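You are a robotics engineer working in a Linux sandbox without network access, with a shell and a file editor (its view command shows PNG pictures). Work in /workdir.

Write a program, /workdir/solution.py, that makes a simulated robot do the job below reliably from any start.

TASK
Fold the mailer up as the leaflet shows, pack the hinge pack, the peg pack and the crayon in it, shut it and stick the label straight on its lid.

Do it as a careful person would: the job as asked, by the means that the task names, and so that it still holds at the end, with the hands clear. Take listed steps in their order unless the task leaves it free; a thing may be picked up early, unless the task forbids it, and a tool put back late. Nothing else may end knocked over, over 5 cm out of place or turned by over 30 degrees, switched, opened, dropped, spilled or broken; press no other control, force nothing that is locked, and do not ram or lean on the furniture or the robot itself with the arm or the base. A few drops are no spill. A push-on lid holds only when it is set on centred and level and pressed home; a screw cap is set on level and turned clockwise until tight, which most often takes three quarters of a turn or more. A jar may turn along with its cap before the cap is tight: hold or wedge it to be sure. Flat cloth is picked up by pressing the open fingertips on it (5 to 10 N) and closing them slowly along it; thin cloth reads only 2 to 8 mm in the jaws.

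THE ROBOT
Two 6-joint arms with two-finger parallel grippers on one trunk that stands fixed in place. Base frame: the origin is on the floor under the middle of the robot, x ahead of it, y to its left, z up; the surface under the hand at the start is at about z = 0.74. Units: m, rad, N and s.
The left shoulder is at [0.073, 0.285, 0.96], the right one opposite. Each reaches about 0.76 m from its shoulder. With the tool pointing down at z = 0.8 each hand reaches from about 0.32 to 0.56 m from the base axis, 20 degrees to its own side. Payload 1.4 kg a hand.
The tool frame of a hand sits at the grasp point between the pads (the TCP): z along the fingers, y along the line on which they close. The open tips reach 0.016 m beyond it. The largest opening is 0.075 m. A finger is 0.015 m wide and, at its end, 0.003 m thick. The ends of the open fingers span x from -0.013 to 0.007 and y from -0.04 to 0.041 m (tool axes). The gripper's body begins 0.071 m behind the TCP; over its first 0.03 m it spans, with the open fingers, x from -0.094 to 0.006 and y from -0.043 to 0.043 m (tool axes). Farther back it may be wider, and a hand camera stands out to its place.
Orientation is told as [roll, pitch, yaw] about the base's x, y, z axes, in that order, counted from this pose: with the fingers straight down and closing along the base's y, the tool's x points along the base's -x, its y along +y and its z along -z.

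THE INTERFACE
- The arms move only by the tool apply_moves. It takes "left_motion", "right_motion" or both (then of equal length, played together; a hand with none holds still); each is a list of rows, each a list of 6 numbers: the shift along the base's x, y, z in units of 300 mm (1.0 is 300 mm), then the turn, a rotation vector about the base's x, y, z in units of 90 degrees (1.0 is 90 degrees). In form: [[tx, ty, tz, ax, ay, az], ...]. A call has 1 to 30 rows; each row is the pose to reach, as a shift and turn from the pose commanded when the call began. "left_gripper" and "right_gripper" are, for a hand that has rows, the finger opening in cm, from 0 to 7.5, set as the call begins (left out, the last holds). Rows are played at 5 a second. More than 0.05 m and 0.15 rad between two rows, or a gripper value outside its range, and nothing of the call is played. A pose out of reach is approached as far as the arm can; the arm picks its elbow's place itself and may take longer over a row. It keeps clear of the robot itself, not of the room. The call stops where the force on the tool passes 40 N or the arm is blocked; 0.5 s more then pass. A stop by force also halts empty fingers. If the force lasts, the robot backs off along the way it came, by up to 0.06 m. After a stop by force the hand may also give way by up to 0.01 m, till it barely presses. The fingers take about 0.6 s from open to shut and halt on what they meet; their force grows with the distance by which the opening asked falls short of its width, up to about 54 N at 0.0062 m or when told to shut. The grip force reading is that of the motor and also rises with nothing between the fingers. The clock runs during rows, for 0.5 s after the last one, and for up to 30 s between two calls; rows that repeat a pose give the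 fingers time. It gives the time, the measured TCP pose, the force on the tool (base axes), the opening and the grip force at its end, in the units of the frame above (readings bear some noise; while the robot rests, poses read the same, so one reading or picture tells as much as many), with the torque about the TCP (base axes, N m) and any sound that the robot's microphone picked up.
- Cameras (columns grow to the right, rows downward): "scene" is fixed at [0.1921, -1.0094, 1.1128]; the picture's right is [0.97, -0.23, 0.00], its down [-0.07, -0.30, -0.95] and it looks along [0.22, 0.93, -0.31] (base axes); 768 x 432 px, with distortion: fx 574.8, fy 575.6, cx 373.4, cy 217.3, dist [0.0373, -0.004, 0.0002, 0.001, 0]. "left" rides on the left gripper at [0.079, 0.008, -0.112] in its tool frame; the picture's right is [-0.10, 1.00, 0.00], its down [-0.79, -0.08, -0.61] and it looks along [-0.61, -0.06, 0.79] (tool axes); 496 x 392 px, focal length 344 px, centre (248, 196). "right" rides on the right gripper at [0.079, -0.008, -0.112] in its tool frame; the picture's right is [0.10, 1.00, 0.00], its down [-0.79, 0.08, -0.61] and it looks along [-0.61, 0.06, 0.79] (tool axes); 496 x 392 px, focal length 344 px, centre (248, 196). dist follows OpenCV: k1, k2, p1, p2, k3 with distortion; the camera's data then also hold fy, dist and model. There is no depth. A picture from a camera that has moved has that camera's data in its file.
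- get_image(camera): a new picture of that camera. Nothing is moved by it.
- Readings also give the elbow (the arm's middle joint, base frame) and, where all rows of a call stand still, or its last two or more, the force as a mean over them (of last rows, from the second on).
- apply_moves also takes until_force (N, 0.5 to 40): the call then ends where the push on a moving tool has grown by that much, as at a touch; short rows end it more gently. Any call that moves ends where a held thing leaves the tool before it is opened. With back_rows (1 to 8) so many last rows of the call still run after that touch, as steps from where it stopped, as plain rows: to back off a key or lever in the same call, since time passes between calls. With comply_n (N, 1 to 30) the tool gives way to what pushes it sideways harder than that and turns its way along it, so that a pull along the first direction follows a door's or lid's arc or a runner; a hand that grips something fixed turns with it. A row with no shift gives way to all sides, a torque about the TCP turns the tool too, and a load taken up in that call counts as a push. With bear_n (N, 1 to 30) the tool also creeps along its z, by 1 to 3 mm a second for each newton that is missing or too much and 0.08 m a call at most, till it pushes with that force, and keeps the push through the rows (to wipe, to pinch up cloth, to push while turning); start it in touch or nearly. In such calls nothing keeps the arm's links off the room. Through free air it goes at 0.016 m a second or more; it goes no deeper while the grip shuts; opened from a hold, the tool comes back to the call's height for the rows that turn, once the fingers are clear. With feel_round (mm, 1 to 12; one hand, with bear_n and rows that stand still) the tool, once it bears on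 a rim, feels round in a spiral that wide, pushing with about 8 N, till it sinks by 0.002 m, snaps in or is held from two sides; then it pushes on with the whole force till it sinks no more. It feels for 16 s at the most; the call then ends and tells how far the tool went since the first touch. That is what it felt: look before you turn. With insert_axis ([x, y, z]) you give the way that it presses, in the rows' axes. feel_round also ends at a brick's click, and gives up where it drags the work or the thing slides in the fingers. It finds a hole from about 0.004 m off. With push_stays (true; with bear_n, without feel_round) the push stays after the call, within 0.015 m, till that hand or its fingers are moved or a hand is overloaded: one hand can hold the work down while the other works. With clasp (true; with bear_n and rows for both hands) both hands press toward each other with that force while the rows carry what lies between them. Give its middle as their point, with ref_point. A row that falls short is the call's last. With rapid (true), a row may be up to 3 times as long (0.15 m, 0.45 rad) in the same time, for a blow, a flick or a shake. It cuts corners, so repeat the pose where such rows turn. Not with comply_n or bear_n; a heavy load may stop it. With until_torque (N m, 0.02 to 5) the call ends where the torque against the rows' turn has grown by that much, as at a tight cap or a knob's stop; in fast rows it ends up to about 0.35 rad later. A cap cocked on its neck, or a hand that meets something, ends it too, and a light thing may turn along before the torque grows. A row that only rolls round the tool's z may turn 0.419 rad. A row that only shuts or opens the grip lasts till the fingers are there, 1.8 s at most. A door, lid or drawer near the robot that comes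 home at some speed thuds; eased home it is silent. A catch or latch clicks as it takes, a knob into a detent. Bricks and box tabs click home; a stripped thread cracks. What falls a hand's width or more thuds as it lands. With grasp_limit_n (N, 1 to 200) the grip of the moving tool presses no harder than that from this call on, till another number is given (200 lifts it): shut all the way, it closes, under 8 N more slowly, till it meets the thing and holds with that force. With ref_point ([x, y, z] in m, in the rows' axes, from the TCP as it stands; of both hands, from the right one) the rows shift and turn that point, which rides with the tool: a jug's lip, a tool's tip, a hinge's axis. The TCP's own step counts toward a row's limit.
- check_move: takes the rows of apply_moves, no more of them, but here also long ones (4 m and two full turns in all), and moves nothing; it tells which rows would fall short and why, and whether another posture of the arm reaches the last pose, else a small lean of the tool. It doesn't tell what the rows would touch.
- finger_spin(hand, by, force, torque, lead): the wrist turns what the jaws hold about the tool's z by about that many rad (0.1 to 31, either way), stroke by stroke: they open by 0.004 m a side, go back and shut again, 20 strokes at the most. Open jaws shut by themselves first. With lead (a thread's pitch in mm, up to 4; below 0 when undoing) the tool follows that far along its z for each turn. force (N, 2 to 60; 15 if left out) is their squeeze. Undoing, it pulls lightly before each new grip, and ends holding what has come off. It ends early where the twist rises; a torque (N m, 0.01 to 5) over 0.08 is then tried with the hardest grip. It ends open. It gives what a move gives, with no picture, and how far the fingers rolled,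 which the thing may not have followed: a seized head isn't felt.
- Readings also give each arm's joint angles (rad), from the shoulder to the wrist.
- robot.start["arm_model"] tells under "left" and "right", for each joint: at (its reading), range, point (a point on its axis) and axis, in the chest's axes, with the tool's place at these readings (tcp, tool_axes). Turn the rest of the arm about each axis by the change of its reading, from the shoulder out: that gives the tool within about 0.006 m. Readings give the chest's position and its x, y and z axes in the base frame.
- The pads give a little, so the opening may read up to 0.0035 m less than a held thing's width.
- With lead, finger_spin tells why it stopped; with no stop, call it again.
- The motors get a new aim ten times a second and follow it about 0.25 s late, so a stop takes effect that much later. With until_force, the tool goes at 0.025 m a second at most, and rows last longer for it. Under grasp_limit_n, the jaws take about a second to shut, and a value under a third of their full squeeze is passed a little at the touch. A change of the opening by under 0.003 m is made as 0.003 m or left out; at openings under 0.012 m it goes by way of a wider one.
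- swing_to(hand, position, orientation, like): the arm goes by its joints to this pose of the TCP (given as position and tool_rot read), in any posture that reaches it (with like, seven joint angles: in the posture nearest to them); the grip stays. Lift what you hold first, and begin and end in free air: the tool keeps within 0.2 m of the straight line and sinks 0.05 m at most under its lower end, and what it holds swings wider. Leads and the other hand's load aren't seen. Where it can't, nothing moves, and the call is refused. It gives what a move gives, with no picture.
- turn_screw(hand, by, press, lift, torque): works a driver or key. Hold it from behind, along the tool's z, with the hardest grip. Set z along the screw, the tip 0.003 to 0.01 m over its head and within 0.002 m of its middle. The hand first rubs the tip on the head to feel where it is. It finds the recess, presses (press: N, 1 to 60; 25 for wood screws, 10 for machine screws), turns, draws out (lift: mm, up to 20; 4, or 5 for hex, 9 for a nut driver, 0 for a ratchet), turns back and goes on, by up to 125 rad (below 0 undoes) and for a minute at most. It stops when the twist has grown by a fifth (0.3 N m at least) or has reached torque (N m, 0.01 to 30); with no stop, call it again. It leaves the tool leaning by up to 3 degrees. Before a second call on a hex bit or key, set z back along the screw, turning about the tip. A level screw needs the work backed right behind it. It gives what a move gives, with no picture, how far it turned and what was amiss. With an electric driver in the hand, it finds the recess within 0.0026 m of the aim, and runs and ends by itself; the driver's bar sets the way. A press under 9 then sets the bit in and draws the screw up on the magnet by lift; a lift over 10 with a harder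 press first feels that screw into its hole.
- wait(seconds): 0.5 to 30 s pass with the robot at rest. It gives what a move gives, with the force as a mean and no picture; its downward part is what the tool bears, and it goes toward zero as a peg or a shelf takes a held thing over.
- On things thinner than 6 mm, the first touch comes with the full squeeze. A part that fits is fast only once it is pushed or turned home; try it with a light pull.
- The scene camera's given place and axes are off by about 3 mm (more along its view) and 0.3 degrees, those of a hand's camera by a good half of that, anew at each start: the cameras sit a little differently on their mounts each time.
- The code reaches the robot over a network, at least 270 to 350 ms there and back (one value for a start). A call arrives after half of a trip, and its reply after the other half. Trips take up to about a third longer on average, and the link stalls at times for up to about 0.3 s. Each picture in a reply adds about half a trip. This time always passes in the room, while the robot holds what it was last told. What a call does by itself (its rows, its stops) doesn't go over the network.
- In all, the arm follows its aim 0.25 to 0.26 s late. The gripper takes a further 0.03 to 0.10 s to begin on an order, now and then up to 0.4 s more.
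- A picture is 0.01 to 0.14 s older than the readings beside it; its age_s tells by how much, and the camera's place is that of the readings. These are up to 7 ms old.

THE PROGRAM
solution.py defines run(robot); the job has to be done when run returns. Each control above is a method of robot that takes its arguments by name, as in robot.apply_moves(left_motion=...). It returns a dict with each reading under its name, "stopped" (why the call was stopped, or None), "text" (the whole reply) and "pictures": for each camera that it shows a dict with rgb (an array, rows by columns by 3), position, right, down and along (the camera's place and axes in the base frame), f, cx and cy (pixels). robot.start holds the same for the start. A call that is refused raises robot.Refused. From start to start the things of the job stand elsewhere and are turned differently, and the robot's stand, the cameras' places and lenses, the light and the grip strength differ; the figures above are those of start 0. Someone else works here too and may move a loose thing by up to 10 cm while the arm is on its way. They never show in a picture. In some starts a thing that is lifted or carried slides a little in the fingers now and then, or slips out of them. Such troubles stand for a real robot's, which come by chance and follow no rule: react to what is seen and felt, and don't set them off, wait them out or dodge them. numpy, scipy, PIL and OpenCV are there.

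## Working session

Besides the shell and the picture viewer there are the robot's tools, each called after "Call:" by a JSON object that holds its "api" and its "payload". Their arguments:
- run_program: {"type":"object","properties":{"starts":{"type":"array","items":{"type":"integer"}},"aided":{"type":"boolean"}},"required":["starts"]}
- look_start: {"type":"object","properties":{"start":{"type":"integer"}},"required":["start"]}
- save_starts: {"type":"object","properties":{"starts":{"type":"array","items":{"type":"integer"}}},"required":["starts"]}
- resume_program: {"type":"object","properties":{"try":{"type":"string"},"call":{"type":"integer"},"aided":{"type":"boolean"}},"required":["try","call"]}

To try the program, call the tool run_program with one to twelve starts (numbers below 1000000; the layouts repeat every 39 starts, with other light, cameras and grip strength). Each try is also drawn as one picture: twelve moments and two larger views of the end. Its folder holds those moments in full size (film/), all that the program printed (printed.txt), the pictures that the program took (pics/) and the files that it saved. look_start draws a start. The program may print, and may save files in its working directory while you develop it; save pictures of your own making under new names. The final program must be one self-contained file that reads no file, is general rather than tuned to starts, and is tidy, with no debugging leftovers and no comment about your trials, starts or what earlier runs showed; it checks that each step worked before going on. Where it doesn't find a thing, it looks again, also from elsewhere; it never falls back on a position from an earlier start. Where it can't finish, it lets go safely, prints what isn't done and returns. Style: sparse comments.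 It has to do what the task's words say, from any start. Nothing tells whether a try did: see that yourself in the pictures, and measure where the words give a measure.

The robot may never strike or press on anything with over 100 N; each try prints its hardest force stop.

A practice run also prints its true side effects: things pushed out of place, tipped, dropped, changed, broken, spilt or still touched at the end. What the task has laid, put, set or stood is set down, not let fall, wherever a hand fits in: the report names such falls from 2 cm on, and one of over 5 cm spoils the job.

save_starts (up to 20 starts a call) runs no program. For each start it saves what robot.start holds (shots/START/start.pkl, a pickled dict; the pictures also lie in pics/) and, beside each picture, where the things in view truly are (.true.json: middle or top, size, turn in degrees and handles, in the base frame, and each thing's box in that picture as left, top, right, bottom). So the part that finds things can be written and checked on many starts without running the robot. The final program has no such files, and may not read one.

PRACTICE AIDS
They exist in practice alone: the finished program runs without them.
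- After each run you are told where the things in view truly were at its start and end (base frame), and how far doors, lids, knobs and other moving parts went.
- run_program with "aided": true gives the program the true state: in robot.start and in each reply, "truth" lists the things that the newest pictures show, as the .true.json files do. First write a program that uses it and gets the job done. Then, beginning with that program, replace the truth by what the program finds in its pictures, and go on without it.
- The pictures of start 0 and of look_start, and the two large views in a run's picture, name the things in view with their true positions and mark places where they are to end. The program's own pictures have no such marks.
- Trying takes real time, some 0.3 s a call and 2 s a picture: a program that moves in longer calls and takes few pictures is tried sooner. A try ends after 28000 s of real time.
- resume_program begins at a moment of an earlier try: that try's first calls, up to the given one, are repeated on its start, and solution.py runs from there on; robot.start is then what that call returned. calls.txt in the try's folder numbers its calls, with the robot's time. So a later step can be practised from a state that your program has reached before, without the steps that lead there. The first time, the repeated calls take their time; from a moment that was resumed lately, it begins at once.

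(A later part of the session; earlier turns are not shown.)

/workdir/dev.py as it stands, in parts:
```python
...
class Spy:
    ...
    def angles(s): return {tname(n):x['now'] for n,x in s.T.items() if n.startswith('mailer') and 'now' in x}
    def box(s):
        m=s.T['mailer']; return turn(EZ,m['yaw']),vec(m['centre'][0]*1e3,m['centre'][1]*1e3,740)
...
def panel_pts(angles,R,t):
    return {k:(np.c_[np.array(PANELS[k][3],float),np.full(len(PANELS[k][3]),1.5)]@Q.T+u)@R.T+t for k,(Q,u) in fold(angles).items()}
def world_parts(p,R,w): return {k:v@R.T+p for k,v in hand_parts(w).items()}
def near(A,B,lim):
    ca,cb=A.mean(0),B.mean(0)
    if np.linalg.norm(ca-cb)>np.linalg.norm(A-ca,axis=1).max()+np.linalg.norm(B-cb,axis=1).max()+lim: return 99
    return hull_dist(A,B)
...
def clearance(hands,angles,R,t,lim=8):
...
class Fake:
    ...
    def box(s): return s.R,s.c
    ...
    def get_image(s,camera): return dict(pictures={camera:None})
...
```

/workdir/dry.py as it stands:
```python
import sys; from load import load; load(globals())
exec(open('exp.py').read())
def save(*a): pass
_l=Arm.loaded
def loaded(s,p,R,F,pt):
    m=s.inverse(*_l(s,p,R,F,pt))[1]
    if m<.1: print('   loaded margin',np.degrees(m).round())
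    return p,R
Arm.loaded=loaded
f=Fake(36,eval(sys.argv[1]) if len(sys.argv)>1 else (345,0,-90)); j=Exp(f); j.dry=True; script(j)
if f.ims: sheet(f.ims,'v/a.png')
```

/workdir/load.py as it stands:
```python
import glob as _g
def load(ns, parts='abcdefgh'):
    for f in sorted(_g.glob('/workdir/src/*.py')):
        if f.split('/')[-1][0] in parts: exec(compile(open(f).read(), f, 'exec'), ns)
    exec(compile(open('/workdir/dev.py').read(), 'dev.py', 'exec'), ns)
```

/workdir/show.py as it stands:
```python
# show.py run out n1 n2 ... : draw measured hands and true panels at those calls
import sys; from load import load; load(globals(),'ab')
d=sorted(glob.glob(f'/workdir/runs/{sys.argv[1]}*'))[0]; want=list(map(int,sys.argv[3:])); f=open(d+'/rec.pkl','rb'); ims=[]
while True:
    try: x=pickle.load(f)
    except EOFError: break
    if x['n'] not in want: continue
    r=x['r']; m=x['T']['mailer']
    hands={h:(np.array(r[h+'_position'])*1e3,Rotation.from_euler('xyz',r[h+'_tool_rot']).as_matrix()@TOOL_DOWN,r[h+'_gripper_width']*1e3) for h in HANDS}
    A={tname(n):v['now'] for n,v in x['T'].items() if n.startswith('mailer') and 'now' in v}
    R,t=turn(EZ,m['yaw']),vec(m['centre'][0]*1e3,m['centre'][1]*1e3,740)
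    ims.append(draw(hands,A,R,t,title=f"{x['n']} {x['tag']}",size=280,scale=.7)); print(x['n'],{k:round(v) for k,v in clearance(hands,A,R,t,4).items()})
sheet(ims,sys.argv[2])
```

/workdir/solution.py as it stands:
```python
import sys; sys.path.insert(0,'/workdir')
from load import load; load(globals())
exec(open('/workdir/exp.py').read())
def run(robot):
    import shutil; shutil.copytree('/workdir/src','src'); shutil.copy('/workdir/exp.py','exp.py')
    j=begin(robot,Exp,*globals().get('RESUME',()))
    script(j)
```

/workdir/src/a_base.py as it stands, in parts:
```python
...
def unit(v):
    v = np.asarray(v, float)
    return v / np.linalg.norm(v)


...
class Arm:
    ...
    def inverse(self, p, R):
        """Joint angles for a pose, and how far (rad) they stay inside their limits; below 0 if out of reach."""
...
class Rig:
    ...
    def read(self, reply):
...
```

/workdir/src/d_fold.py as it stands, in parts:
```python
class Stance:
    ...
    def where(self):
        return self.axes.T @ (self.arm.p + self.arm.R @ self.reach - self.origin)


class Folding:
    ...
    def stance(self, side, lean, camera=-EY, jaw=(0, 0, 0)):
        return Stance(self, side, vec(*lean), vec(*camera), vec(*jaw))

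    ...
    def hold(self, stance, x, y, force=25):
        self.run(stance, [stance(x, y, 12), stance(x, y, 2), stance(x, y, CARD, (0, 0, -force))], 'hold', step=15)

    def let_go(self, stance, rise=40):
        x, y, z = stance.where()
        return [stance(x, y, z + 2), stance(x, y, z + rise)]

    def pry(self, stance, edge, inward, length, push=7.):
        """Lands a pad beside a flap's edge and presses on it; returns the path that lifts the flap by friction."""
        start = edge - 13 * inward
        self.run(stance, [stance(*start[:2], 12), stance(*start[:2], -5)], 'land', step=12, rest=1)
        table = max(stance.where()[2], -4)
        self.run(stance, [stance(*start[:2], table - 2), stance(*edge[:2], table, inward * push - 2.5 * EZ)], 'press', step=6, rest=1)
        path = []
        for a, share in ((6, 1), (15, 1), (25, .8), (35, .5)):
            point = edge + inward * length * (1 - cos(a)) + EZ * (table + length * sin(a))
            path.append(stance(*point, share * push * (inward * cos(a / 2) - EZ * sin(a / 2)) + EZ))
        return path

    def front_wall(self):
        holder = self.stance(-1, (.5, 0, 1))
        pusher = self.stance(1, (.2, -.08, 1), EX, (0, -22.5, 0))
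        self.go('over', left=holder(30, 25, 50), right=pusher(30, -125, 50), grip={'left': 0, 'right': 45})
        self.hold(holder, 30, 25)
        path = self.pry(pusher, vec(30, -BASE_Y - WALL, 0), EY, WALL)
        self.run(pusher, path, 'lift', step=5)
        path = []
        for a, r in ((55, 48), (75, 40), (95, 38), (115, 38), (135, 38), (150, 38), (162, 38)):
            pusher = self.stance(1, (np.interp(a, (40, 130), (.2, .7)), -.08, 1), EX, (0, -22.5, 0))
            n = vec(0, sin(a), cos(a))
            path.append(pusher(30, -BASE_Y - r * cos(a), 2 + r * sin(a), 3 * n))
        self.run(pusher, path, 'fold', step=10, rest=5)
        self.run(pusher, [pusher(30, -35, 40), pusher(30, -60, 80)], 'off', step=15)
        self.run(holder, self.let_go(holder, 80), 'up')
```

Call:
{"api": "run_program", "payload": {"starts": [36,25], "aided": true}}

```text
start 36: the program ran to its end; ended at 25 s after 11 calls; force stops 0; side effects: none; picture: runs/013_start36/film.png
truly, at the start (base frame, m): mailer middle [0.348, 0.011, 0.741], turned -83.0 degrees; hinge pack middle [0.46, 0.251, 0.75], turned -120.0 degrees; mailer inside top [0.352, 0.012, 0.743], turned -83.0 degrees; peg pack middle [0.359, 0.314, 0.749], turned 60.0 degrees; crayon middle [0.468, -0.382, 0.749], turned -22.0 degrees; label middle [0.588, -0.335, 0.815], turned -99.0 degrees; mailer left outer wall middle [0.332, 0.138, 0.741], turned to -0.0 degrees (shut 90.0, open 0.0); mailer left wall top middle [0.328, 0.17, 0.741], turned to 0.0 degrees (shut 90.0, open 0.0); mailer left front ear middle [0.252, 0.119, 0.741], turned to -0.0 degrees (shut 90.0, open 0.0); mailer left inner wall middle [0.324, 0.202, 0.741], turned to 0.0 degrees (shut 90.0, open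 0.0); mailer left back ear middle [0.414, 0.139, 0.741], turned to 0.0 degrees (shut 90.0, open 0.0); mailer front wall middle [0.266, 0.001, 0.741], turned to -0.0 degrees (shut 90.0, open 0.0); mailer right front ear middle [0.281, -0.116, 0.741], turned to -0.0 degrees (shut 90.0, open 0.0); mailer right wall top middle [0.367, -0.147, 0.741], turned to 0.0 degrees (shut 90.0, open 0.0); mailer right outer wall middle [0.363, -0.115, 0.741], turned to -0.0 degrees (shut 90.0, open 0.0); mailer right inner wall middle [0.371, -0.179, 0.741], turned to 0.0 degrees (shut 90.0, open 0.0)
truly, at the end (base frame, m): mailer middle [0.35, 0.011, 0.742], turned -82.0 degrees; hinge pack middle [0.46, 0.251, 0.75], turned -120.0 degrees; mailer inside top [0.354, 0.012, 0.743], turned -82.0 degrees; peg pack middle [0.359, 0.314, 0.749], turned 60.0 degrees; crayon middle [0.468, -0.382, 0.749], turned -22.0 degrees; label middle [0.588, -0.335, 0.815], turned -99.0 degrees; mailer front wall middle [0.268, 0.0, 0.742], turned to 0.0 degrees (shut 90.0, open 0.0); mailer back wall middle [0.432, 0.023, 0.742], turned to 0.0 degrees (shut 90.0, open 0.0); mailer left outer wall middle [0.332, 0.138, 0.742], turned to 0.1 degrees (shut 90.0, open 0.0); mailer right front ear middle [0.286, -0.117, 0.742], turned to 0.0 degrees (shut 90.0, open 0.0); mailer left back ear middle [0.414, 0.14, 0.742], turned to 0.1 degrees (shut 90.0, open 0.0); mailer right outer wall middle [0.368, -0.115, 0.742], turned to 0.0 degrees (shut 90.0, open 0.0); mailer left wall top middle [0.327, 0.17, 0.742], turned to -0.0 degrees (shut 90.0, open 0.0); mailer right wall top middle [0.372, -0.147, 0.742], turned to -0.0 degrees (shut 90.0, open 0.0); mailer left front ear middle [0.252, 0.117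, 0.742], turned to 0.0 degrees (shut 90.0, open 0.0); mailer right back ear middle [0.447, -0.094, 0.742], turned to 0.0 degrees (shut 90.0, open 0.0)
truly, parts that move: mailer left outer wall turns from 90 (shut) to 0 (open) degrees: -0 at the start, -0 to 0.1 on the way, 0.1 at the end; mailer left wall top turns from 90 (shut) to 0 (open) degrees: 0 at the start, 0 to 0 on the way, -0 at the end; mailer left front ear turns from 90 (shut) to 0 (open) degrees: -0 at the start, -0 to -0 on the way, 0 at the end; mailer left inner wall turns from 90 (shut) to 0 (open) degrees: 0 at the start, 0 to 0 on the way, 0 at the end; mailer left back ear turns from 90 (shut) to 0 (open) degrees: 0 at the start, 0 to 0.1 on the way, 0.1 at the end; mailer front wall turns from 90 (shut) to 0 (open) degrees: -0 at the start, -0 to 0.4 on the way, 0 at the end; mailer right front ear turns from 90 (shut) to 0 (open) degrees: -0 at the start, -0 to -0 on the way, 0 at the end; mailer right wall top turns from 90 (shut) to 0 (open) degrees: 0 at the start, 0 to 0 on the way, -0 at the end

start 25: the program ran to its end; ended at 25 s after 11 calls; force stops 0; side effects: none; picture: runs/013_start25/film.png
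truly, at the start (base frame, m): mailer middle [0.401, -0.025, 0.741], turned -102.0 degrees; hinge pack middle [0.4, 0.317, 0.75], turned -66.0 degrees; mailer inside top [0.405, -0.026, 0.743], turned -102.0 degrees; peg pack middle [0.509, 0.283, 0.749], turned 38.0 degrees; crayon middle [0.332, -0.349, 0.749], turned -53.0 degrees; label middle [0.552, -0.335, 0.815], turned -100.0 degrees; mailer right wall top middle [0.368, -0.182, 0.741], turned to 0.0 degrees (shut 90.0, open 0.0); mailer right inner wall middle [0.361, -0.213, 0.741], turned to 0.0 degrees (shut 90.0, open 0.0); mailer left front ear middle [0.346, 0.108, 0.741], turned to -0.0 degrees (shut 90.0, open 0.0); mailer right outer wall middle [0.375, -0.15, 0.741], turned to -0.0 degrees (shut 90.0, open 0.0); mailer right back ear middle [0.456, -0.158, 0.741], turned to 0.0 degrees (shut 90.0, open 0.0); mailer right front ear middle [0.297, -0.124, 0.741], turned to -0.0 degrees (shut 90.0, open 0.0); mailer left outer wall middle [0.428, 0.099, 0.741], turned to -0.0 degrees (shut 90.0, open 0.0); mailer left wall top middle [0.435, 0.131, 0.741], turned to 0.0 degrees (shut 90.0, open 0.0); mailer front wall middle [0.32, -0.008, 0.741], turned to 0.0 degrees (shut 90.0, open 0.0); mailer left inner wall middle [0.441, 0.162, 0.741], turned to 0.0 degrees (shut 90.0, open 0.0)
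truly, at the end (base frame, m): mailer middle [0.401, -0.026, 0.742], turned -102.0 degrees; hinge pack middle [0.4, 0.317, 0.75], turned -66.0 degrees; mailer inside top [0.405, -0.026, 0.743], turned -102.0 degrees; peg pack middle [0.509, 0.283, 0.749], turned 38.0 degrees; crayon middle [0.332, -0.349, 0.749], turned -53.0 degrees; label middle [0.552, -0.335, 0.815], turned -100.0 degrees; mailer front wall middle [0.32, -0.008, 0.742], turned to 0.7 degrees (shut 90.0, open 0.0); mailer back wall middle [0.483, -0.043, 0.742], turned to 0.0 degrees (shut 90.0, open 0.0); mailer left outer wall middle [0.428, 0.099, 0.742], turned to 0.0 degrees (shut 90.0, open 0.0); mailer left back ear middle [0.506, 0.073, 0.742], turned to 0.0 degrees (shut 90.0, open 0.0); mailer right front ear middle [0.297, -0.125, 0.742], turned to -0.0 degrees (shut 90.0, open 0.0); mailer right outer wall middle [0.375, -0.15, 0.742], turned to 0.0 degrees (shut 90.0, open 0.0); mailer left wall top middle [0.435, 0.131, 0.742], turned to -0.0 degrees (shut 90.0, open 0.0); mailer left front ear middle [0.346, 0.107, 0.742], turned to 0.0 degrees (shut 90.0, open 0.0); mailer right wall top middle [0.368, -0.182, 0.742], turned to -0.0 degrees (shut 90.0, open 0.0); mailer lid middle [0.562, -0.06, 0.742], turned to -0.0 degrees (shut 90.0, open 0.0)
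truly, parts that move: mailer right wall top turns from 90 (shut) to 0 (open) degrees: 0 at the start, 0 to 0 on the way, -0 at the end; mailer right inner wall turns from 90 (shut) to 0 (open) degrees: 0 at the start, 0 to 0 on the way, 0 at the end; mailer left front ear turns from 90 (shut) to 0 (open) degrees: -0 at the start, -0 to -0 on the way, 0 at the end; mailer right outer wall turns from 90 (shut) to 0 (open) degrees: -0 at the start, -0 to -0 on the way, 0 at the end; mailer right back ear turns from 90 (shut) to 0 (open) degrees: 0 at the start, 0 to 0 on the way, 0 at the end; mailer right front ear turns from 90 (shut) to 0 (open) degrees: -0 at the start, -0 to -0 on the way, -0 at the end; mailer left outer wall turns from 90 (shut) to 0 (open) degrees: -0 at the start, -0 to -0 on the way, 0 at the end; mailer left wall top turns from 90 (shut) to 0 (open) degrees: 0 at the start, 0 to 0 on the way, -0 at the end
```

```bash
cd /workdir && ./lg 013
```

```text
/workdir/runs/013_start25
1 over t3 L(-31,22,52) d(-1,-3,2) F(-1,-5,0) g0 R(29,-102,54) d(-1,0,2) F(0,0,1) g45  M401,-25,-102 
2 hold t6 L(-31,22,-0) d(42,48,88) F(-2,0,24) g0  M401,-25,-102 
3 land t8 R(29,-102,2) d(-1,0,5) F(1,-1,5) g45  M401,-25,-102 
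4 press t11 R(28,-85,3) d(3,-29,-5) F(1,-6,-0) g46  M401,-25,-102 
5 lift t14 R(28,-62,36) d(2,-0,-4) F(-0,0,-2) g45  M401,-25,-102 
6 fold t19 R(38,4,9) d(1,-1,1) F(0,0,0) g45  M401,-25,-102 
7 off t21 R(29,-36,81) d(-1,1,-1) F(-0,2,1) g45  M401,-25,-102 
8 up t23 L(-28,23,80) d(2,0,-1) F(-0,-1,0) g0  M401,-26,-102 
9 img right M401,-26,-102 
10 img left M401,-26,-102 
11 img scene M401,-26,-102 
/workdir/runs/013_start36
1 over t3 L(-29,24,52) d(1,-1,2) F(-1,-1,1) g0 R(29,-101,55) d(-1,1,3) F(-0,-1,1) g45  M348,11,-83 
2 hold t6 L(-34,22,-1) d(57,41,62) F(-2,-0,27) g0  M348,11,-83 
3 land t9 R(29,-100,1) d(-1,2,4) F(1,0,3) g45  M348,11,-83 
4 press t12 R(27,-88,2) d(6,-36,-9) F(2,-9,2) g46  M348,11,-83 
5 lift t14 R(25,-62,36) d(0,-3,-4) F(0,-1,0) g45  M350,12,-82 
6 fold t19 R(36,3,11) d(1,-1,1) F(-1,-1,1) g45  M350,12,-82 
7 off t22 R(28,-35,80) d(-2,2,-1) F(0,0,-1) g45  M350,12,-82 
8 up t23 L(-33,23,80) d(0,0,1) F(0,-1,-1) g0  M350,11,-82 
9 img right M350,11,-82 
10 img left M350,11,-82 
11 img scene M350,11,-82 
```

```bash
cd /workdir && cat > exp.py <<'EOF'
class Exp(Folding):
    def sync(s):
        s.R,s.t=s.rig.robot.box()
    def peek(s,*cams):
        for c in cams: s.rig.robot.get_image(camera=c)
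        s.sync()
def script(j):
    j.sync(); spy=j.rig.robot
    holder=j.stance(-1,(.5,0,1)); pusher=j.stance(1,(0,0,1),EX,(0,-22.5,0))
    j.go('over', left=holder(30,30,50), right=pusher(30,-125,50), grip={'left':0,'right':45})
    j.hold(holder,30,30)
    out=open('res.txt','w')
    for tilt,lean,down,push in ((4,0,6,7),(0,0,6,7),(10,0,6,7),(18,0,6,7),(4,11,6,7),(4,-11,6,7),(4,0,6,4),(4,0,6,11),(10,0,3,7),(-5,0,6,7)):
        j.sync()
        P=j.stance(1,(sin(lean),-sin(tilt),1),EX,(0,-22.5,0)); e=-111.5
        j.run(P,[P(30,e-11,12),P(30,e-11,-6)],f'land',step=15,rest=1); z0=P.where()[2]
        j.run(P,[P(30,e,z0,(0,push,-down))],'press',step=7,rest=1); w=P.where(); F=P.axes.T@P.arm.force
        res=[]
        for dz in (4,10):
            j.run(P,[P(30,e+dz*dz/114,z0+dz,(0,push,0))],'lift',step=3); res.append((round(P.where()[2]-z0,1),round(spy.angles()['front'],1)))
        print((tilt,lean,down,push),f'z0={z0:.1f} y={w[1]:.1f} dz={w[2]-z0:.1f} F={F}',*[f'{a}:{b}' for a,b in res],file=out,flush=True)
        j.run(P,[P(30,e-11,12)],'back')
EOF
echo
```

```text
(no output)
```

Call:
{"api": "run_program", "payload": {"starts": [36,25], "aided": true}}

```text
start 36: the program ran to its end; ended at 97 s after 52 calls; force stops 0; side effects: sp box is still touched; picture: runs/014_start36/film.png
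truly, at the start (base frame, m): mailer middle [0.348, 0.011, 0.741], turned -83.0 degrees; hinge pack middle [0.46, 0.251, 0.75], turned -120.0 degrees; mailer inside top [0.352, 0.012, 0.743], turned -83.0 degrees; peg pack middle [0.359, 0.314, 0.749], turned 60.0 degrees; crayon middle [0.468, -0.382, 0.749], turned -22.0 degrees; label middle [0.588, -0.335, 0.815], turned -99.0 degrees; mailer left outer wall middle [0.332, 0.138, 0.741], turned to -0.0 degrees (shut 90.0, open 0.0); mailer left wall top middle [0.328, 0.17, 0.741], turned to 0.0 degrees (shut 90.0, open 0.0); mailer left front ear middle [0.252, 0.119, 0.741], turned to -0.0 degrees (shut 90.0, open 0.0); mailer left inner wall middle [0.324, 0.202, 0.741], turned to 0.0 degrees (shut 90.0, open 0.0); mailer left back ear middle [0.414, 0.139, 0.741], turned to 0.0 degrees (shut 90.0, open 0.0); mailer front wall middle [0.266, 0.001, 0.741], turned to -0.0 degrees (shut 90.0, open 0.0); mailer right front ear middle [0.281, -0.116, 0.741], turned to -0.0 degrees (shut 90.0, open 0.0); mailer right wall top middle [0.367, -0.147, 0.741], turned to 0.0 degrees (shut 90.0, open 0.0); mailer right outer wall middle [0.363, -0.115, 0.741], turned to -0.0 degrees (shut 90.0, open 0.0); mailer right inner wall middle [0.371, -0.179, 0.741], turned to 0.0 degrees (shut 90.0, open 0.0)
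truly, at the end (base frame, m): mailer middle [0.353, 0.011, 0.741], turned -81.0 degrees; hinge pack middle [0.46, 0.251, 0.75], turned -120.0 degrees; mailer inside top [0.357, 0.012, 0.743], turned -81.0 degrees; peg pack middle [0.359, 0.314, 0.749], turned 60.0 degrees; crayon middle [0.468, -0.382, 0.749], turned -22.0 degrees; mailer front wall middle [0.272, -0.002, 0.741], turned to -0.0 degrees (shut 90.0, open 0.0); mailer back wall middle [0.436, 0.025, 0.742], turned to 0.0 degrees (shut 90.0, open 0.0); mailer right front ear middle [0.292, -0.119, 0.742], turned to 0.0 degrees (shut 90.0, open 0.0); mailer left outer wall middle [0.333, 0.137, 0.742], turned to 0.1 degrees (shut 90.0, open 0.0); mailer left back ear middle [0.415, 0.142, 0.742], turned to 0.1 degrees (shut 90.0, open 0.0); mailer left wall top middle [0.327, 0.169, 0.742], turned to -0.0 degrees (shut 90.0, open 0.0); mailer left front ear middle [0.254, 0.115, 0.742], turned to 0.0 degrees (shut 90.0, open 0.0); mailer right outer wall middle [0.374, -0.114, 0.742], turned to 0.1 degrees (shut 90.0, open 0.0); mailer lid middle [0.516, 0.038, 0.742], turned to -0.0 degrees (shut 90.0, open 0.0); mailer left lid wing middle [0.499, 0.145, 0.742], turned to 0.0 degrees (shut 90.0, open 0.0); mailer left inner wall middle [0.322, 0.2, 0.742], turned to -0.0 degrees (shut 90.0, open 0.0)
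truly, parts that move: mailer left outer wall turns from 90 (shut) to 0 (open) degrees: -0 at the start, -0 to 0.1 on the way, 0.1 at the end; mailer left wall top turns from 90 (shut) to 0 (open) degrees: 0 at the start, 0 to 0 on the way, -0 at the end; mailer left front ear turns from 90 (shut) to 0 (open) degrees: -0 at the start, -0 to -0 on the way, 0 at the end; mailer left inner wall turns from 90 (shut) to 0 (open) degrees: 0 at the start, 0 to 0 on the way, -0 at the end; mailer left back ear turns from 90 (shut) to 0 (open) degrees: 0 at the start, 0 to 0.1 on the way, 0.1 at the end; mailer front wall turns from 90 (shut) to 0 (open) degrees: -0 at the start, -0 to 9 on the way, -0 at the end; mailer right front ear turns from 90 (shut) to 0 (open) degrees: -0 at the start, -0 to -0 on the way, 0 at the end; mailer right wall top turns from 90 (shut) to 0 (open) degrees: 0 at the start, 0 to 0 on the way, -0 at the end

start 25: the program ran to its end; ended at 93 s after 52 calls; force stops 0; side effects: sp box is still touched; picture: runs/014_start25/film.png
truly, at the start (base frame, m): mailer middle [0.401, -0.025, 0.741], turned -102.0 degrees; hinge pack middle [0.4, 0.317, 0.75], turned -66.0 degrees; mailer inside top [0.405, -0.026, 0.743], turned -102.0 degrees; peg pack middle [0.509, 0.283, 0.749], turned 38.0 degrees; crayon middle [0.332, -0.349, 0.749], turned -53.0 degrees; label middle [0.552, -0.335, 0.815], turned -100.0 degrees; mailer right wall top middle [0.368, -0.182, 0.741], turned to 0.0 degrees (shut 90.0, open 0.0); mailer right inner wall middle [0.361, -0.213, 0.741], turned to 0.0 degrees (shut 90.0, open 0.0); mailer left front ear middle [0.346, 0.108, 0.741], turned to -0.0 degrees (shut 90.0, open 0.0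); mailer right outer wall middle [0.375, -0.15, 0.741], turned to -0.0 degrees (shut 90.0, open 0.0); mailer right back ear middle [0.456, -0.158, 0.741], turned to 0.0 degrees (shut 90.0, open 0.0); mailer right front ear middle [0.297, -0.124, 0.741], turned to -0.0 degrees (shut 90.0, open 0.0); mailer left outer wall middle [0.428, 0.099, 0.741], turned to -0.0 degrees (shut 90.0, open 0.0); mailer left wall top middle [0.435, 0.131, 0.741], turned to 0.0 degrees (shut 90.0, open 0.0); mailer front wall middle [0.32, -0.008, 0.741], turned to 0.0 degrees (shut 90.0, open 0.0); mailer left inner wall middle [0.441, 0.162, 0.741], turned to 0.0 degrees (shut 90.0, open 0.0)
truly, at the end (base frame, m): mailer middle [0.405, -0.026, 0.741], turned -100.0 degrees; hinge pack middle [0.4, 0.317, 0.75], turned -66.0 degrees; mailer inside top [0.409, -0.027, 0.743], turned -100.0 degrees; peg pack middle [0.509, 0.283, 0.749], turned 38.0 degrees; crayon middle [0.332, -0.349, 0.749], turned -53.0 degrees; label middle [0.552, -0.335, 0.815], turned -100.0 degrees; mailer front wall middle [0.324, -0.011, 0.741], turned to -0.0 degrees (shut 90.0, open 0.0); mailer back wall middle [0.487, -0.041, 0.742], turned to 0.0 degrees (shut 90.0, open 0.0); mailer left outer wall middle [0.428, 0.099, 0.742], turned to 0.1 degrees (shut 90.0, open 0.0); mailer left back ear middle [0.507, 0.075, 0.742], turned to 0.1 degrees (shut 90.0, open 0.0); mailer right front ear middle [0.303, -0.128, 0.742], turned to 0.0 degrees (shut 90.0, open 0.0); mailer left wall top middle [0.434, 0.131, 0.742], turned to 0.0 degrees (shut 90.0, open 0.0); mailer lid middle [0.567, -0.056, 0.742], turned to -0.0 degrees (shut 90.0, open 0.0); mailer left front ear middle [0.346, 0.105, 0.742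], turned to 0.0 degrees (shut 90.0, open 0.0); mailer right outer wall middle [0.382, -0.152, 0.742], turned to 0.0 degrees (shut 90.0, open 0.0); mailer left lid wing middle [0.587, 0.05, 0.742], turned to 0.0 degrees (shut 90.0, open 0.0)
truly, parts that move: mailer right wall top turns from 90 (shut) to 0 (open) degrees: 0 at the start, 0 to 0 on the way, 0 at the end; mailer right inner wall turns from 90 (shut) to 0 (open) degrees: 0 at the start, 0 to 0 on the way, 0 at the end; mailer left front ear turns from 90 (shut) to 0 (open) degrees: -0 at the start, -0 to -0 on the way, 0 at the end; mailer right outer wall turns from 90 (shut) to 0 (open) degrees: -0 at the start, -0 to -0 on the way, 0 at the end; mailer right back ear turns from 90 (shut) to 0 (open) degrees: 0 at the start, 0 to 0 on the way, 0 at the end; mailer right front ear turns from 90 (shut) to 0 (open) degrees: -0 at the start, -0 to -0 on the way, 0 at the end; mailer left outer wall turns from 90 (shut) to 0 (open) degrees: -0 at the start, -0 to 0.1 on the way, 0.1 at the end; mailer left wall top turns from 90 (shut) to 0 (open) degrees: 0 at the start, 0 to 0 on the way, 0 at the end
```

```bash
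cd /workdir && cat runs/014*/res.txt; tail -n1 runs/014*/log.txt
```

```text
(4, 0, 6, 7) z0=1.5 y=-106.6 dz=-0.5 F=[ 0.5 -6.2  4.8] 1.1:0.8 5.1:4.7
(0, 0, 6, 7) z0=2.0 y=-107.0 dz=-0.5 F=[ 0.2 -6.3  4.4] 1.8:1.6 5.0:4.7
(10, 0, 6, 7) z0=0.6 y=-106.5 dz=-0.3 F=[ 1.7 -5.3  5.3] 1.6:1.7 5.3:5.5
(18, 0, 6, 7) z0=-0.1 y=-106.0 dz=-0.1 F=[-0.5 -6.   4. ] 1.7:1.7 6.1:5.9
(4, 11, 6, 7) z0=0.2 y=-106.9 dz=-0.3 F=[-0.1 -6.2  2.3] 2.0:2.0 7.0:6.7
(4, -11, 6, 7) z0=13.7 y=-119.2 dz=-2.2 F=[ 2.7 -0.8 -0.2] -2.3:0.6 -2.3:0.6
(4, 0, 6, 4) z0=1.3 y=-108.5 dz=0.1 F=[-2.  -3.   5.9] 0.8:0.8 4.7:4.5
(4, 0, 6, 11) z0=1.4 y=-106.5 dz=-0.3 F=[-3.  -9.7  3.1] 1.9:2.3 5.5:5.6
(10, 0, 3, 7) z0=0.6 y=-107.3 dz=-0.4 F=[ 0.4 -6.2  0.8] 2.4:2.3 4.9:4.9
(-5, 0, 6, 7) z0=6.1 y=-94.7 dz=-1.6 F=[-0.3 -2.4  3.2] 2.8:-0.0 9.1:-0.0
(4, 0, 6, 7) z0=-0.1 y=-111.0 dz=-0.3 F=[-0.6 -8.6  6.7] 2.5:2.0 5.7:5.2
(0, 0, 6, 7) z0=2.5 y=-111.3 dz=0.4 F=[ 0.1 -7.9  6.4] 4.1:-0.0 12.3:-0.0
(10, 0, 6, 7) z0=-3.6 y=-110.1 dz=-1.8 F=[ 0.8 -7.4  2.6] 1.5:3.1 5.4:6.7
(18, 0, 6, 7) z0=-4.1 y=-108.7 dz=-3.6 F=[-1.4 -5.5  0.9] 1.3:4.6 5.8:9.0
(4, 11, 6, 7) z0=-0.7 y=-110.2 dz=0.7 F=[ 0.4 -6.5  3.5] 2.9:2.3 6.9:6.1
(4, -11, 6, 7) z0=1.5 y=-110.8 dz=-0.3 F=[-1.9 -6.2  6.1] 1.5:1.1 4.9:4.4
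(4, 0, 6, 4) z0=-0.6 y=-111.3 dz=-0.1 F=[ 0.3 -5.6  5.3] 1.7:1.6 5.5:4.8
(4, 0, 6, 11) z0=-0.2 y=-105.7 dz=0.0 F=[ 1.  -8.9  1.6] 2.7:2.9 8.4:7.6
(10, 0, 3, 7) z0=-4.0 y=-109.2 dz=-0.3 F=[-0.4 -5.5  0.2] 2.3:2.0 6.6:6.2
(-5, 0, 6, 7) z0=6.1 y=-83.9 dz=-2.1 F=[ 1.6 -1.4  2.1] 5.8:-0.0 10.7:-0.0
==> runs/014_start25/log.txt <==
52 back t93 R(30,-98,9) d(0,2,-1) F(-1,1,-1) g45  M405,-26,-100 

==> runs/014_start36/log.txt <==
52 back t97 R(30,-100,9) d(-0,0,-1) F(-1,2,-2) g45  M353,11,-81 
```

```bash
cd /workdir
cat > search.py <<'EOF'
from load import load; load(globals())
f=Fake(36,(345,0,-90)); j=Folding(f); j.R,j.t=f.box()
def ev(side,lean,cam,tip,angles,w=0,jaw=(0,0,0),skip=()):
    S=j.stance(side,lean,cam,jaw); p,R=S(*tip); m=np.degrees(S.arm.inverse(p,R)[1])
    c=clearance({S.hand:(p,R,w)},angles,j.R,j.t,25)
    c={k:v for k,v in c.items() if not any(k.endswith('/'+x) or k[2:].startswith(x) for x in skip)}
    k=min(c,key=c.get) if c else None
    return m,(c[k] if k else 25),k
def earneed(side,lean,cam,tip,angles):
    S=j.stance(side,lean,cam); p,R=S(*tip); H=world_parts(p,R,0)
    for e in range(0,95,5):
        P=panel_pts(dict(angles,**{})|{('back ear',side):e},j.R,j.t)['back ear',side]; P=P[1:4]
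        if min(near(A,P,3) for A in H.values())>1.5 and True:
            Q=panel_pts(angles|{('back ear',side):e},j.R,j.t)['back ear',side]; mid=(Q[[1,2,3]]+Q[[0,4,4]])/2
            if min(near(A,np.vstack([P,mid]),3) for A in H.values())>1.5: return e
    return 99
if __name__=='__main__':
  for th,X in ((0,102),(15,92),(30,88),(45,85),(60,85),(80,82),(100,80),(125,78),(150,75)):
    res=[]
    r=35; tip=(X,54+r*cos(th)+5*sin(th),max(4,1.5+r*sin(th)-5*cos(th)))
    for el in (32,40,50,60):
      for az in (-45,-25,0,20,40):
        for cz in (-40,0,40):
            u=vec(cos(el)*cos(az),cos(el)*sin(az),sin(el)); a=unit(np.cross(u,EZ)); b=np.cross(a,u)
            cam=a*cos(cz)+b*sin(cz)
            A={'back':th,'front':88}
            m,c,k=ev(-1,u,cam,tip,A,skip=('beL','B','tip'))
            if m>5 and c>0: res.append((el,az,cz,round(m),round(c),k,earneed(-1,u,cam,tip,A)))
    print(th,X); 
    for x in sorted(res,key=lambda x:x[6]-2*min(x[4],12))[:5]: print('   ',x)
EOF
time python3 search.py
```

```text
0 102
    (40, -25, -40, 50, 12, 'l.fin+/table', 0)
    (40, -25, 0, 48, 13, 'l.fin+/table', 0)
    (40, 0, -40, 39, 12, 'l.fin+/table', 0)
    (40, 0, 0, 39, 13, 'l.fin+/table', 0)
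    (40, 20, -40, 33, 12, 'l.fin+/table', 0)
15 92
    (40, -25, -40, 51, 13, 'l.fin+/table', 0)
    (50, -25, -40, 59, 14, 'l.fin+/wL', 0)
    (60, -45, -40, 59, 17, 'l.fin+/wL', 0)
    (60, -45, 0, 52, 18, 'l.fin-/wL', 0)
    (60, -45, 40, 12, 14, 'l.fin+/table', 0)
30 88
    (60, -45, 40, 11, 20, 'l.fin-/L', 0)
    (50, -45, -40, 49, 10, 'l.cam/feL', 0)
    (60, -45, 0, 51, 10, 'l.fin-/wL', 0)
    (60, -45, -40, 59, 9, 'l.fin+/wL', 0)
    (32, -25, -40, 45, 8, 'l.cam/iL', 0)
45 85
    (50, -45, -40, 48, 4, 'l.fin+/wL', 0)
    (40, -45, -40, 39, 2, 'l.cam/feL', 0)
    (60, -45, -40, 58, 1, 'l.fin+/wL', 0)
    (32, -45, 0, 29, 12, 'l.cam/feL', 99)
    (50, -45, 40, 10, 17, 'l.fin-/L', 99)
60 85
    (32, -25, 0, 44, 6, 'l.fin-/wL', 85)
    (40, -25, 40, 31, 6, 'l.body/table', 85)
    (32, -45, 0, 29, 12, 'l.fin-/wL', 99)
    (50, -45, 40, 10, 12, 'l.fin-/L', 99)
    (40, -45, 0, 35, 8, 'l.fin-/wL', 99)
80 82
    (40, 20, 40, 35, 6, 'l.fin-/wL', 0)
    (50, 40, 40, 11, 5, 'l.fin-/L', 0)
    (60, 40, 40, 20, 2, 'l.fin-/L', 0)
    (32, 20, 0, 30, 0, 'l.body/wL', 0)
    (50, 20, 40, 39, 1, 'l.fin+/wL', 10)
100 80
    (32, 20, 0, 31, 12, 'l.fin-/wL', 0)
    (40, 20, 40, 38, 12, 'l.fin-/L', 0)
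    (40, 40, -40, 8, 14, 'l.fin-/L', 0)
    (50, 40, 40, 15, 12, 'l.fin-/L', 0)
    (50, 40, -40, 19, 10, 'l.body/wL', 0)
125 78
    (32, 0, 0, 31, 12, 'l.fin-/L', 0)
    (32, 20, -40, 30, 17, 'l.fin-/L', 0)
    (32, 20, 0, 31, 17, 'l.fin-/L', 0)
    (40, 20, -40, 38, 16, 'l.fin-/L', 0)
    (40, 20, 0, 38, 16, 'l.fin-/L', 0)
150 75
    (32, 0, -40, 33, 15, 'l.fin-/L', 0)
    (32, 0, 0, 32, 17, 'l.fin+/L', 0)
    (32, 20, -40, 30, 19, 'l.cam/table', 0)
    (32, 20, 0, 31, 23, 'l.fin-/L', 0)
    (32, 40, -40, 8, 19, 'l.cam/table', 0)
real	0m10.409s
user	0m9.751s
sys	0m0.280s
```

```bash
cd /workdir
python3 - <<'EOF'
s=open('src/d_fold.py').read()
s=s[:s.index('    def pry(')]+'''    def pry(self, stance, edge, inward, length, push=7.):
        """Lands a pad beside a flap's edge and presses on it; returns the path that lifts the flap by friction."""
        start = edge - 12 * inward
        self.run(stance, [stance(*start[:2], 12), stance(*start[:2], -7)], 'land', step=15, rest=1)
        table = max(stance.where()[2], -6)
        self.run(stance, stance(*edge[:2], table, inward * push - 6 * EZ), 'press', step=7, rest=1)
        path = []
        for rise, share in ((4, 1), (14, 1), (24, .8), (33, .5)):
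            a = np.degrees(rise / length)
            point = edge + inward * length * (1 - cos(a)) + EZ * (table + length * sin(a))
            path.append(stance(*point, share * push * (inward * cos(a / 2) - EZ * sin(a / 2)) + EZ))
        return path

    def grab_base(self, side):
        holder = self.stance(side, (.5, 0, 1))
        self.run(holder, holder(30, 25, 80), 'over', grip=0)
        self.hold(holder, 30, 25)
        return holder

    def front_wall(self):
        pusher = self.stance(1, (.2, -.2, 1), EX, (0, -22.5, 0))
        self.run(pusher, pusher(30, -125, 50), 'over', grip=45)
        self.run(pusher, self.pry(pusher, vec(30, -BASE_Y - WALL, 0), EY, WALL), 'lift', step=4)
        path = []
        for a, r in ((55, 48), (75, 40), (95, 38), (115, 38), (135, 38), (150, 38), (160, 38)):
            pusher = self.stance(1, (np.interp(a, (40, 130), (.2, .7)), -.2, 1), EX, (0, -22.5, 0))
            n = vec(0, sin(a), cos(a))
            path.append(pusher(30, -BASE_Y - r * cos(a), 2 + r * sin(a), 3 * n))
        self.run(pusher, path, 'fold', step=10, rest=5)
        self.run(pusher, [pusher(30, -35, 40), pusher(30, -60, 80)], 'off', step=15)
        self.angles['front'] = 88

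    def front_ear(self, side):
        S = self.stance(side, (.12, 0, 1))
        self.run(S, [S(135, -88, 90), S(135, -88, 28)], 'ear', grip=0, step=30)
        path = [S(128, -62, 28), S(122, -42, 28), S(106, -28, 28), S(85, -25, 28), S(68, -32, 25), S(60, -47, 22, (0, -1.5, 0))]
        self.run(S, path, 'fold', step=12, rest=5)
        self.run(S, [S(75, -25, 28), S(108, -25, 30), S(120, -25, 80)], 'off', step=20)
        self.angles['front ear', side] = 88

    def back_ear(self, side):
        S = self.stance(side, (.21, 0, 1), jaw=(22.5, 0, 0))
        self.run(S, S(156, 78, 60), 'over', grip=45)
        self.run(S, self.pry(S, vec(EAR_X + EAR, 78, 0), -EX, EAR), 'lift', step=4)
        path = [S(EAR_X + r * cos(a), 80, 2 + r * sin(a), 1.5 * vec(-sin(a), 0, cos(a)))
                for a, r in ((60, 40), (80, 34), (100, 33), (120, 33), (140, 33), (155, 33), (165, 33))]
        self.run(S, path, 'fold', step=10, rest=4)
        self.run(S, [S(80, 80, 35), S(105, 80, 70)], 'off', step=15)
        self.angles['back ear', side] = 90

    def start_side(self, side):
        S = self.stance(side, (.21, 0, 1), jaw=(22.5, 0, 0))
        self.run(S, S(232, 0, 70), 'over', grip=45)
        self.run(S, self.pry(S, vec(EDGE_X, 0, 0), -EX, 100), 'lift', step=4)
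        self.run(S, [S(200, 0, 52, (-2.5, 0, 0)), S(178, 0, 70, (-1, 0, 0)), S(155, 0, 78, (-1, 0, 0))], 'fold', step=8, rest=2)
        self.run(S, [S(215, 0, 70), S(235, 0, 70), S(235, 0, 120)], 'off', step=25)
        self.angles['outer', side] = 20
'''
open('src/d_fold.py','w').write(s)
EOF
cat > exp.py <<'EOF'
class Exp(Folding):
    def sync(s):
        s.R,s.t=s.rig.robot.box()
        if getattr(s,'dry',0): s.rig.robot.angles=s.angles
    def peek(s,*cams):
        for c in cams: s.rig.robot.get_image(camera=c)
        s.sync()
def script(j):
    j.sync()
    H=j.grab_base(-1)
    j.front_wall(); j.peek('right')
    j.front_ear(1); j.peek('right')
    j.back_ear(1); j.peek('right')
    j.start_side(1); j.peek('right')
    j.run(H,j.let_go(H,80)+[H(135,-88,90)],'up'); j.sync()
    H=j.grab_base(1)
    j.front_ear(-1); j.peek('left')
    j.back_ear(-1); j.peek('left')
    j.start_side(-1); j.peek('left')
    j.run(H,j.let_go(H,80),'up'); j.peek('scene')
    save(j,'prepared')
EOF
python3 dry.py
```

```text
1 over t2 l:25 
2 hold t4 l:57 
3 over t7 r:15 r.body/platform=14
4 land t9 r:47 r.body/platform=14 l.cam/r.body=18 r.motor/platform=16 r.wrist/platform=16
5 press t11 r:47 
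6 lift t14 r:48 l.cam/r.body=17
7 fold t18 r:43 
8 off t20 r:41 
9 ear t24 r:41 r.cam/platform=0 r.boom/platform=19 r.fin-/feR=7 r.tip+/feR=8 r.fin+/feR=4
10 fold t29 r:45 r.tip-/feR=-1 r.fin-/feR=-1 r.tip+/feR=-1 r.fin+/feR=-1 r.cam/platform=4 r.tip-/F=1 r.fin-/F=2 r.tip+/F=1 r.fin+/F=2
11 off t31 r:45 
12 over t32 r:39 
13 land t35 r:41 
14 press t36 r:50 
15 lift t39 r:45 
16 fold t43 r:41 
17 off t45 r:36 
18 over t47 r:40 
19 land t49 r:50 
20 press t50 r:56 
21 lift t53 r:56 
22 fold t57 r:46 
23 off t59 r:36 
24 up t61 l:39 l.cam/platform=5
25 over t63 r:39 l.cam/platform=5
26 hold t65 r:57 l.cam/platform=5 r.body/beR=2
27 ear t67 l:42 l.cam/platform=0 r.body/beR=3 l.boom/platform=19 l.tip-/feL=8 l.fin-/feL=4 l.fin+/feL=7
28 fold t72 l:45 l.tip-/feL=-1 l.fin-/feL=-1 l.tip+/feL=-1 l.fin+/feL=-1 l.cam/platform=4 r.body/beR=3 l.tip-/F=1 l.fin-/F=2 l.tip+/F=1 l.fin+/F=2
29 off t74 l:45 r.body/beR=3
30 over t76 l:39 r.body/beR=3
31 land t78 l:41 r.body/beR=3
32 press t79 l:50 r.body/beR=3
33 lift t82 l:45 r.body/beR=3
34 fold t86 l:41 r.body/beR=3
35 off t88 l:36 r.body/beR=3
36 over t90 l:40 r.body/beR=3
37 land t92 l:50 r.body/beR=3
38 press t94 l:56 r.body/beR=3
39 lift t96 l:56 r.body/beR=3
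40 fold t100 l:46 r.body/beR=3
41 off t102 l:36 r.body/beR=3
42 up t104 r:54 r.body/beR=5
```

```bash
cd /workdir && sed -i 's/S = self.stance(side, (.12, 0, 1))/S = self.stance(side, (.12, .05, 1), (.8, -1, 0))/; s/holder = self.stance(side, (.5, 0, 1))/holder = self.stance(side, (.4, 0, 1))/' src/d_fold.py && sed -i 's/H(135,-88,90)/H(135,-40,100)/' exp.py && python3 dry.py | grep '='
```

```text
3 over t7 r:15 r.body/platform=14 l.cam/r.body=18
4 land t9 r:47 r.body/platform=14 l.cam/r.body=9 r.motor/platform=16 r.wrist/platform=16
5 press t11 r:47 l.cam/r.body=12
6 lift t14 r:48 l.cam/r.body=7
7 fold t18 r:43 l.cam/r.body=12
9 ear t23 r:42 r.cam/platform=11 r.tip-/feR=8 r.fin-/feR=2 r.fin+/feR=4
10 fold t28 r:50 r.tip-/feR=-1 r.fin-/feR=-1 r.tip+/feR=-1 r.fin+/feR=-1 r.cam/platform=19 l.body/r.body=10 r.fin+/F=-1 r.tip-/F=2 r.fin-/F=4 r.tip+/F=0
11 off t30 r:42 l.body/r.body=10
26 hold t65 r:53 r.body/beR=5
27 ear t67 l:45 r.body/beR=6 l.cam/platform=11 l.fin-/feL=4 l.tip+/feL=8 l.fin+/feL=2
28 fold t72 l:50 l.tip-/feL=-1 l.fin-/feL=-1 l.tip+/feL=-1 l.fin+/feL=-1 l.cam/platform=19 r.body/beR=6 l.body/r.body=10 l.fin-/F=-1 l.tip-/F=0 l.tip+/F=2 l.fin+/F=4
29 off t74 l:42 r.body/beR=6 l.body/r.body=10
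30 over t76 l:39 r.body/beR=6
31 land t78 l:41 r.body/beR=6
32 press t80 l:50 r.body/beR=6
33 lift t82 l:45 r.body/beR=6
34 fold t87 l:41 r.body/beR=6
35 off t89 l:36 r.body/beR=6
36 over t90 l:40 r.body/beR=6
37 land t92 l:50 r.body/beR=6
38 press t94 l:56 r.body/beR=6
39 lift t97 l:56 r.body/beR=6
40 fold t100 l:46 r.body/beR=6
41 off t102 l:36 r.body/beR=6
```

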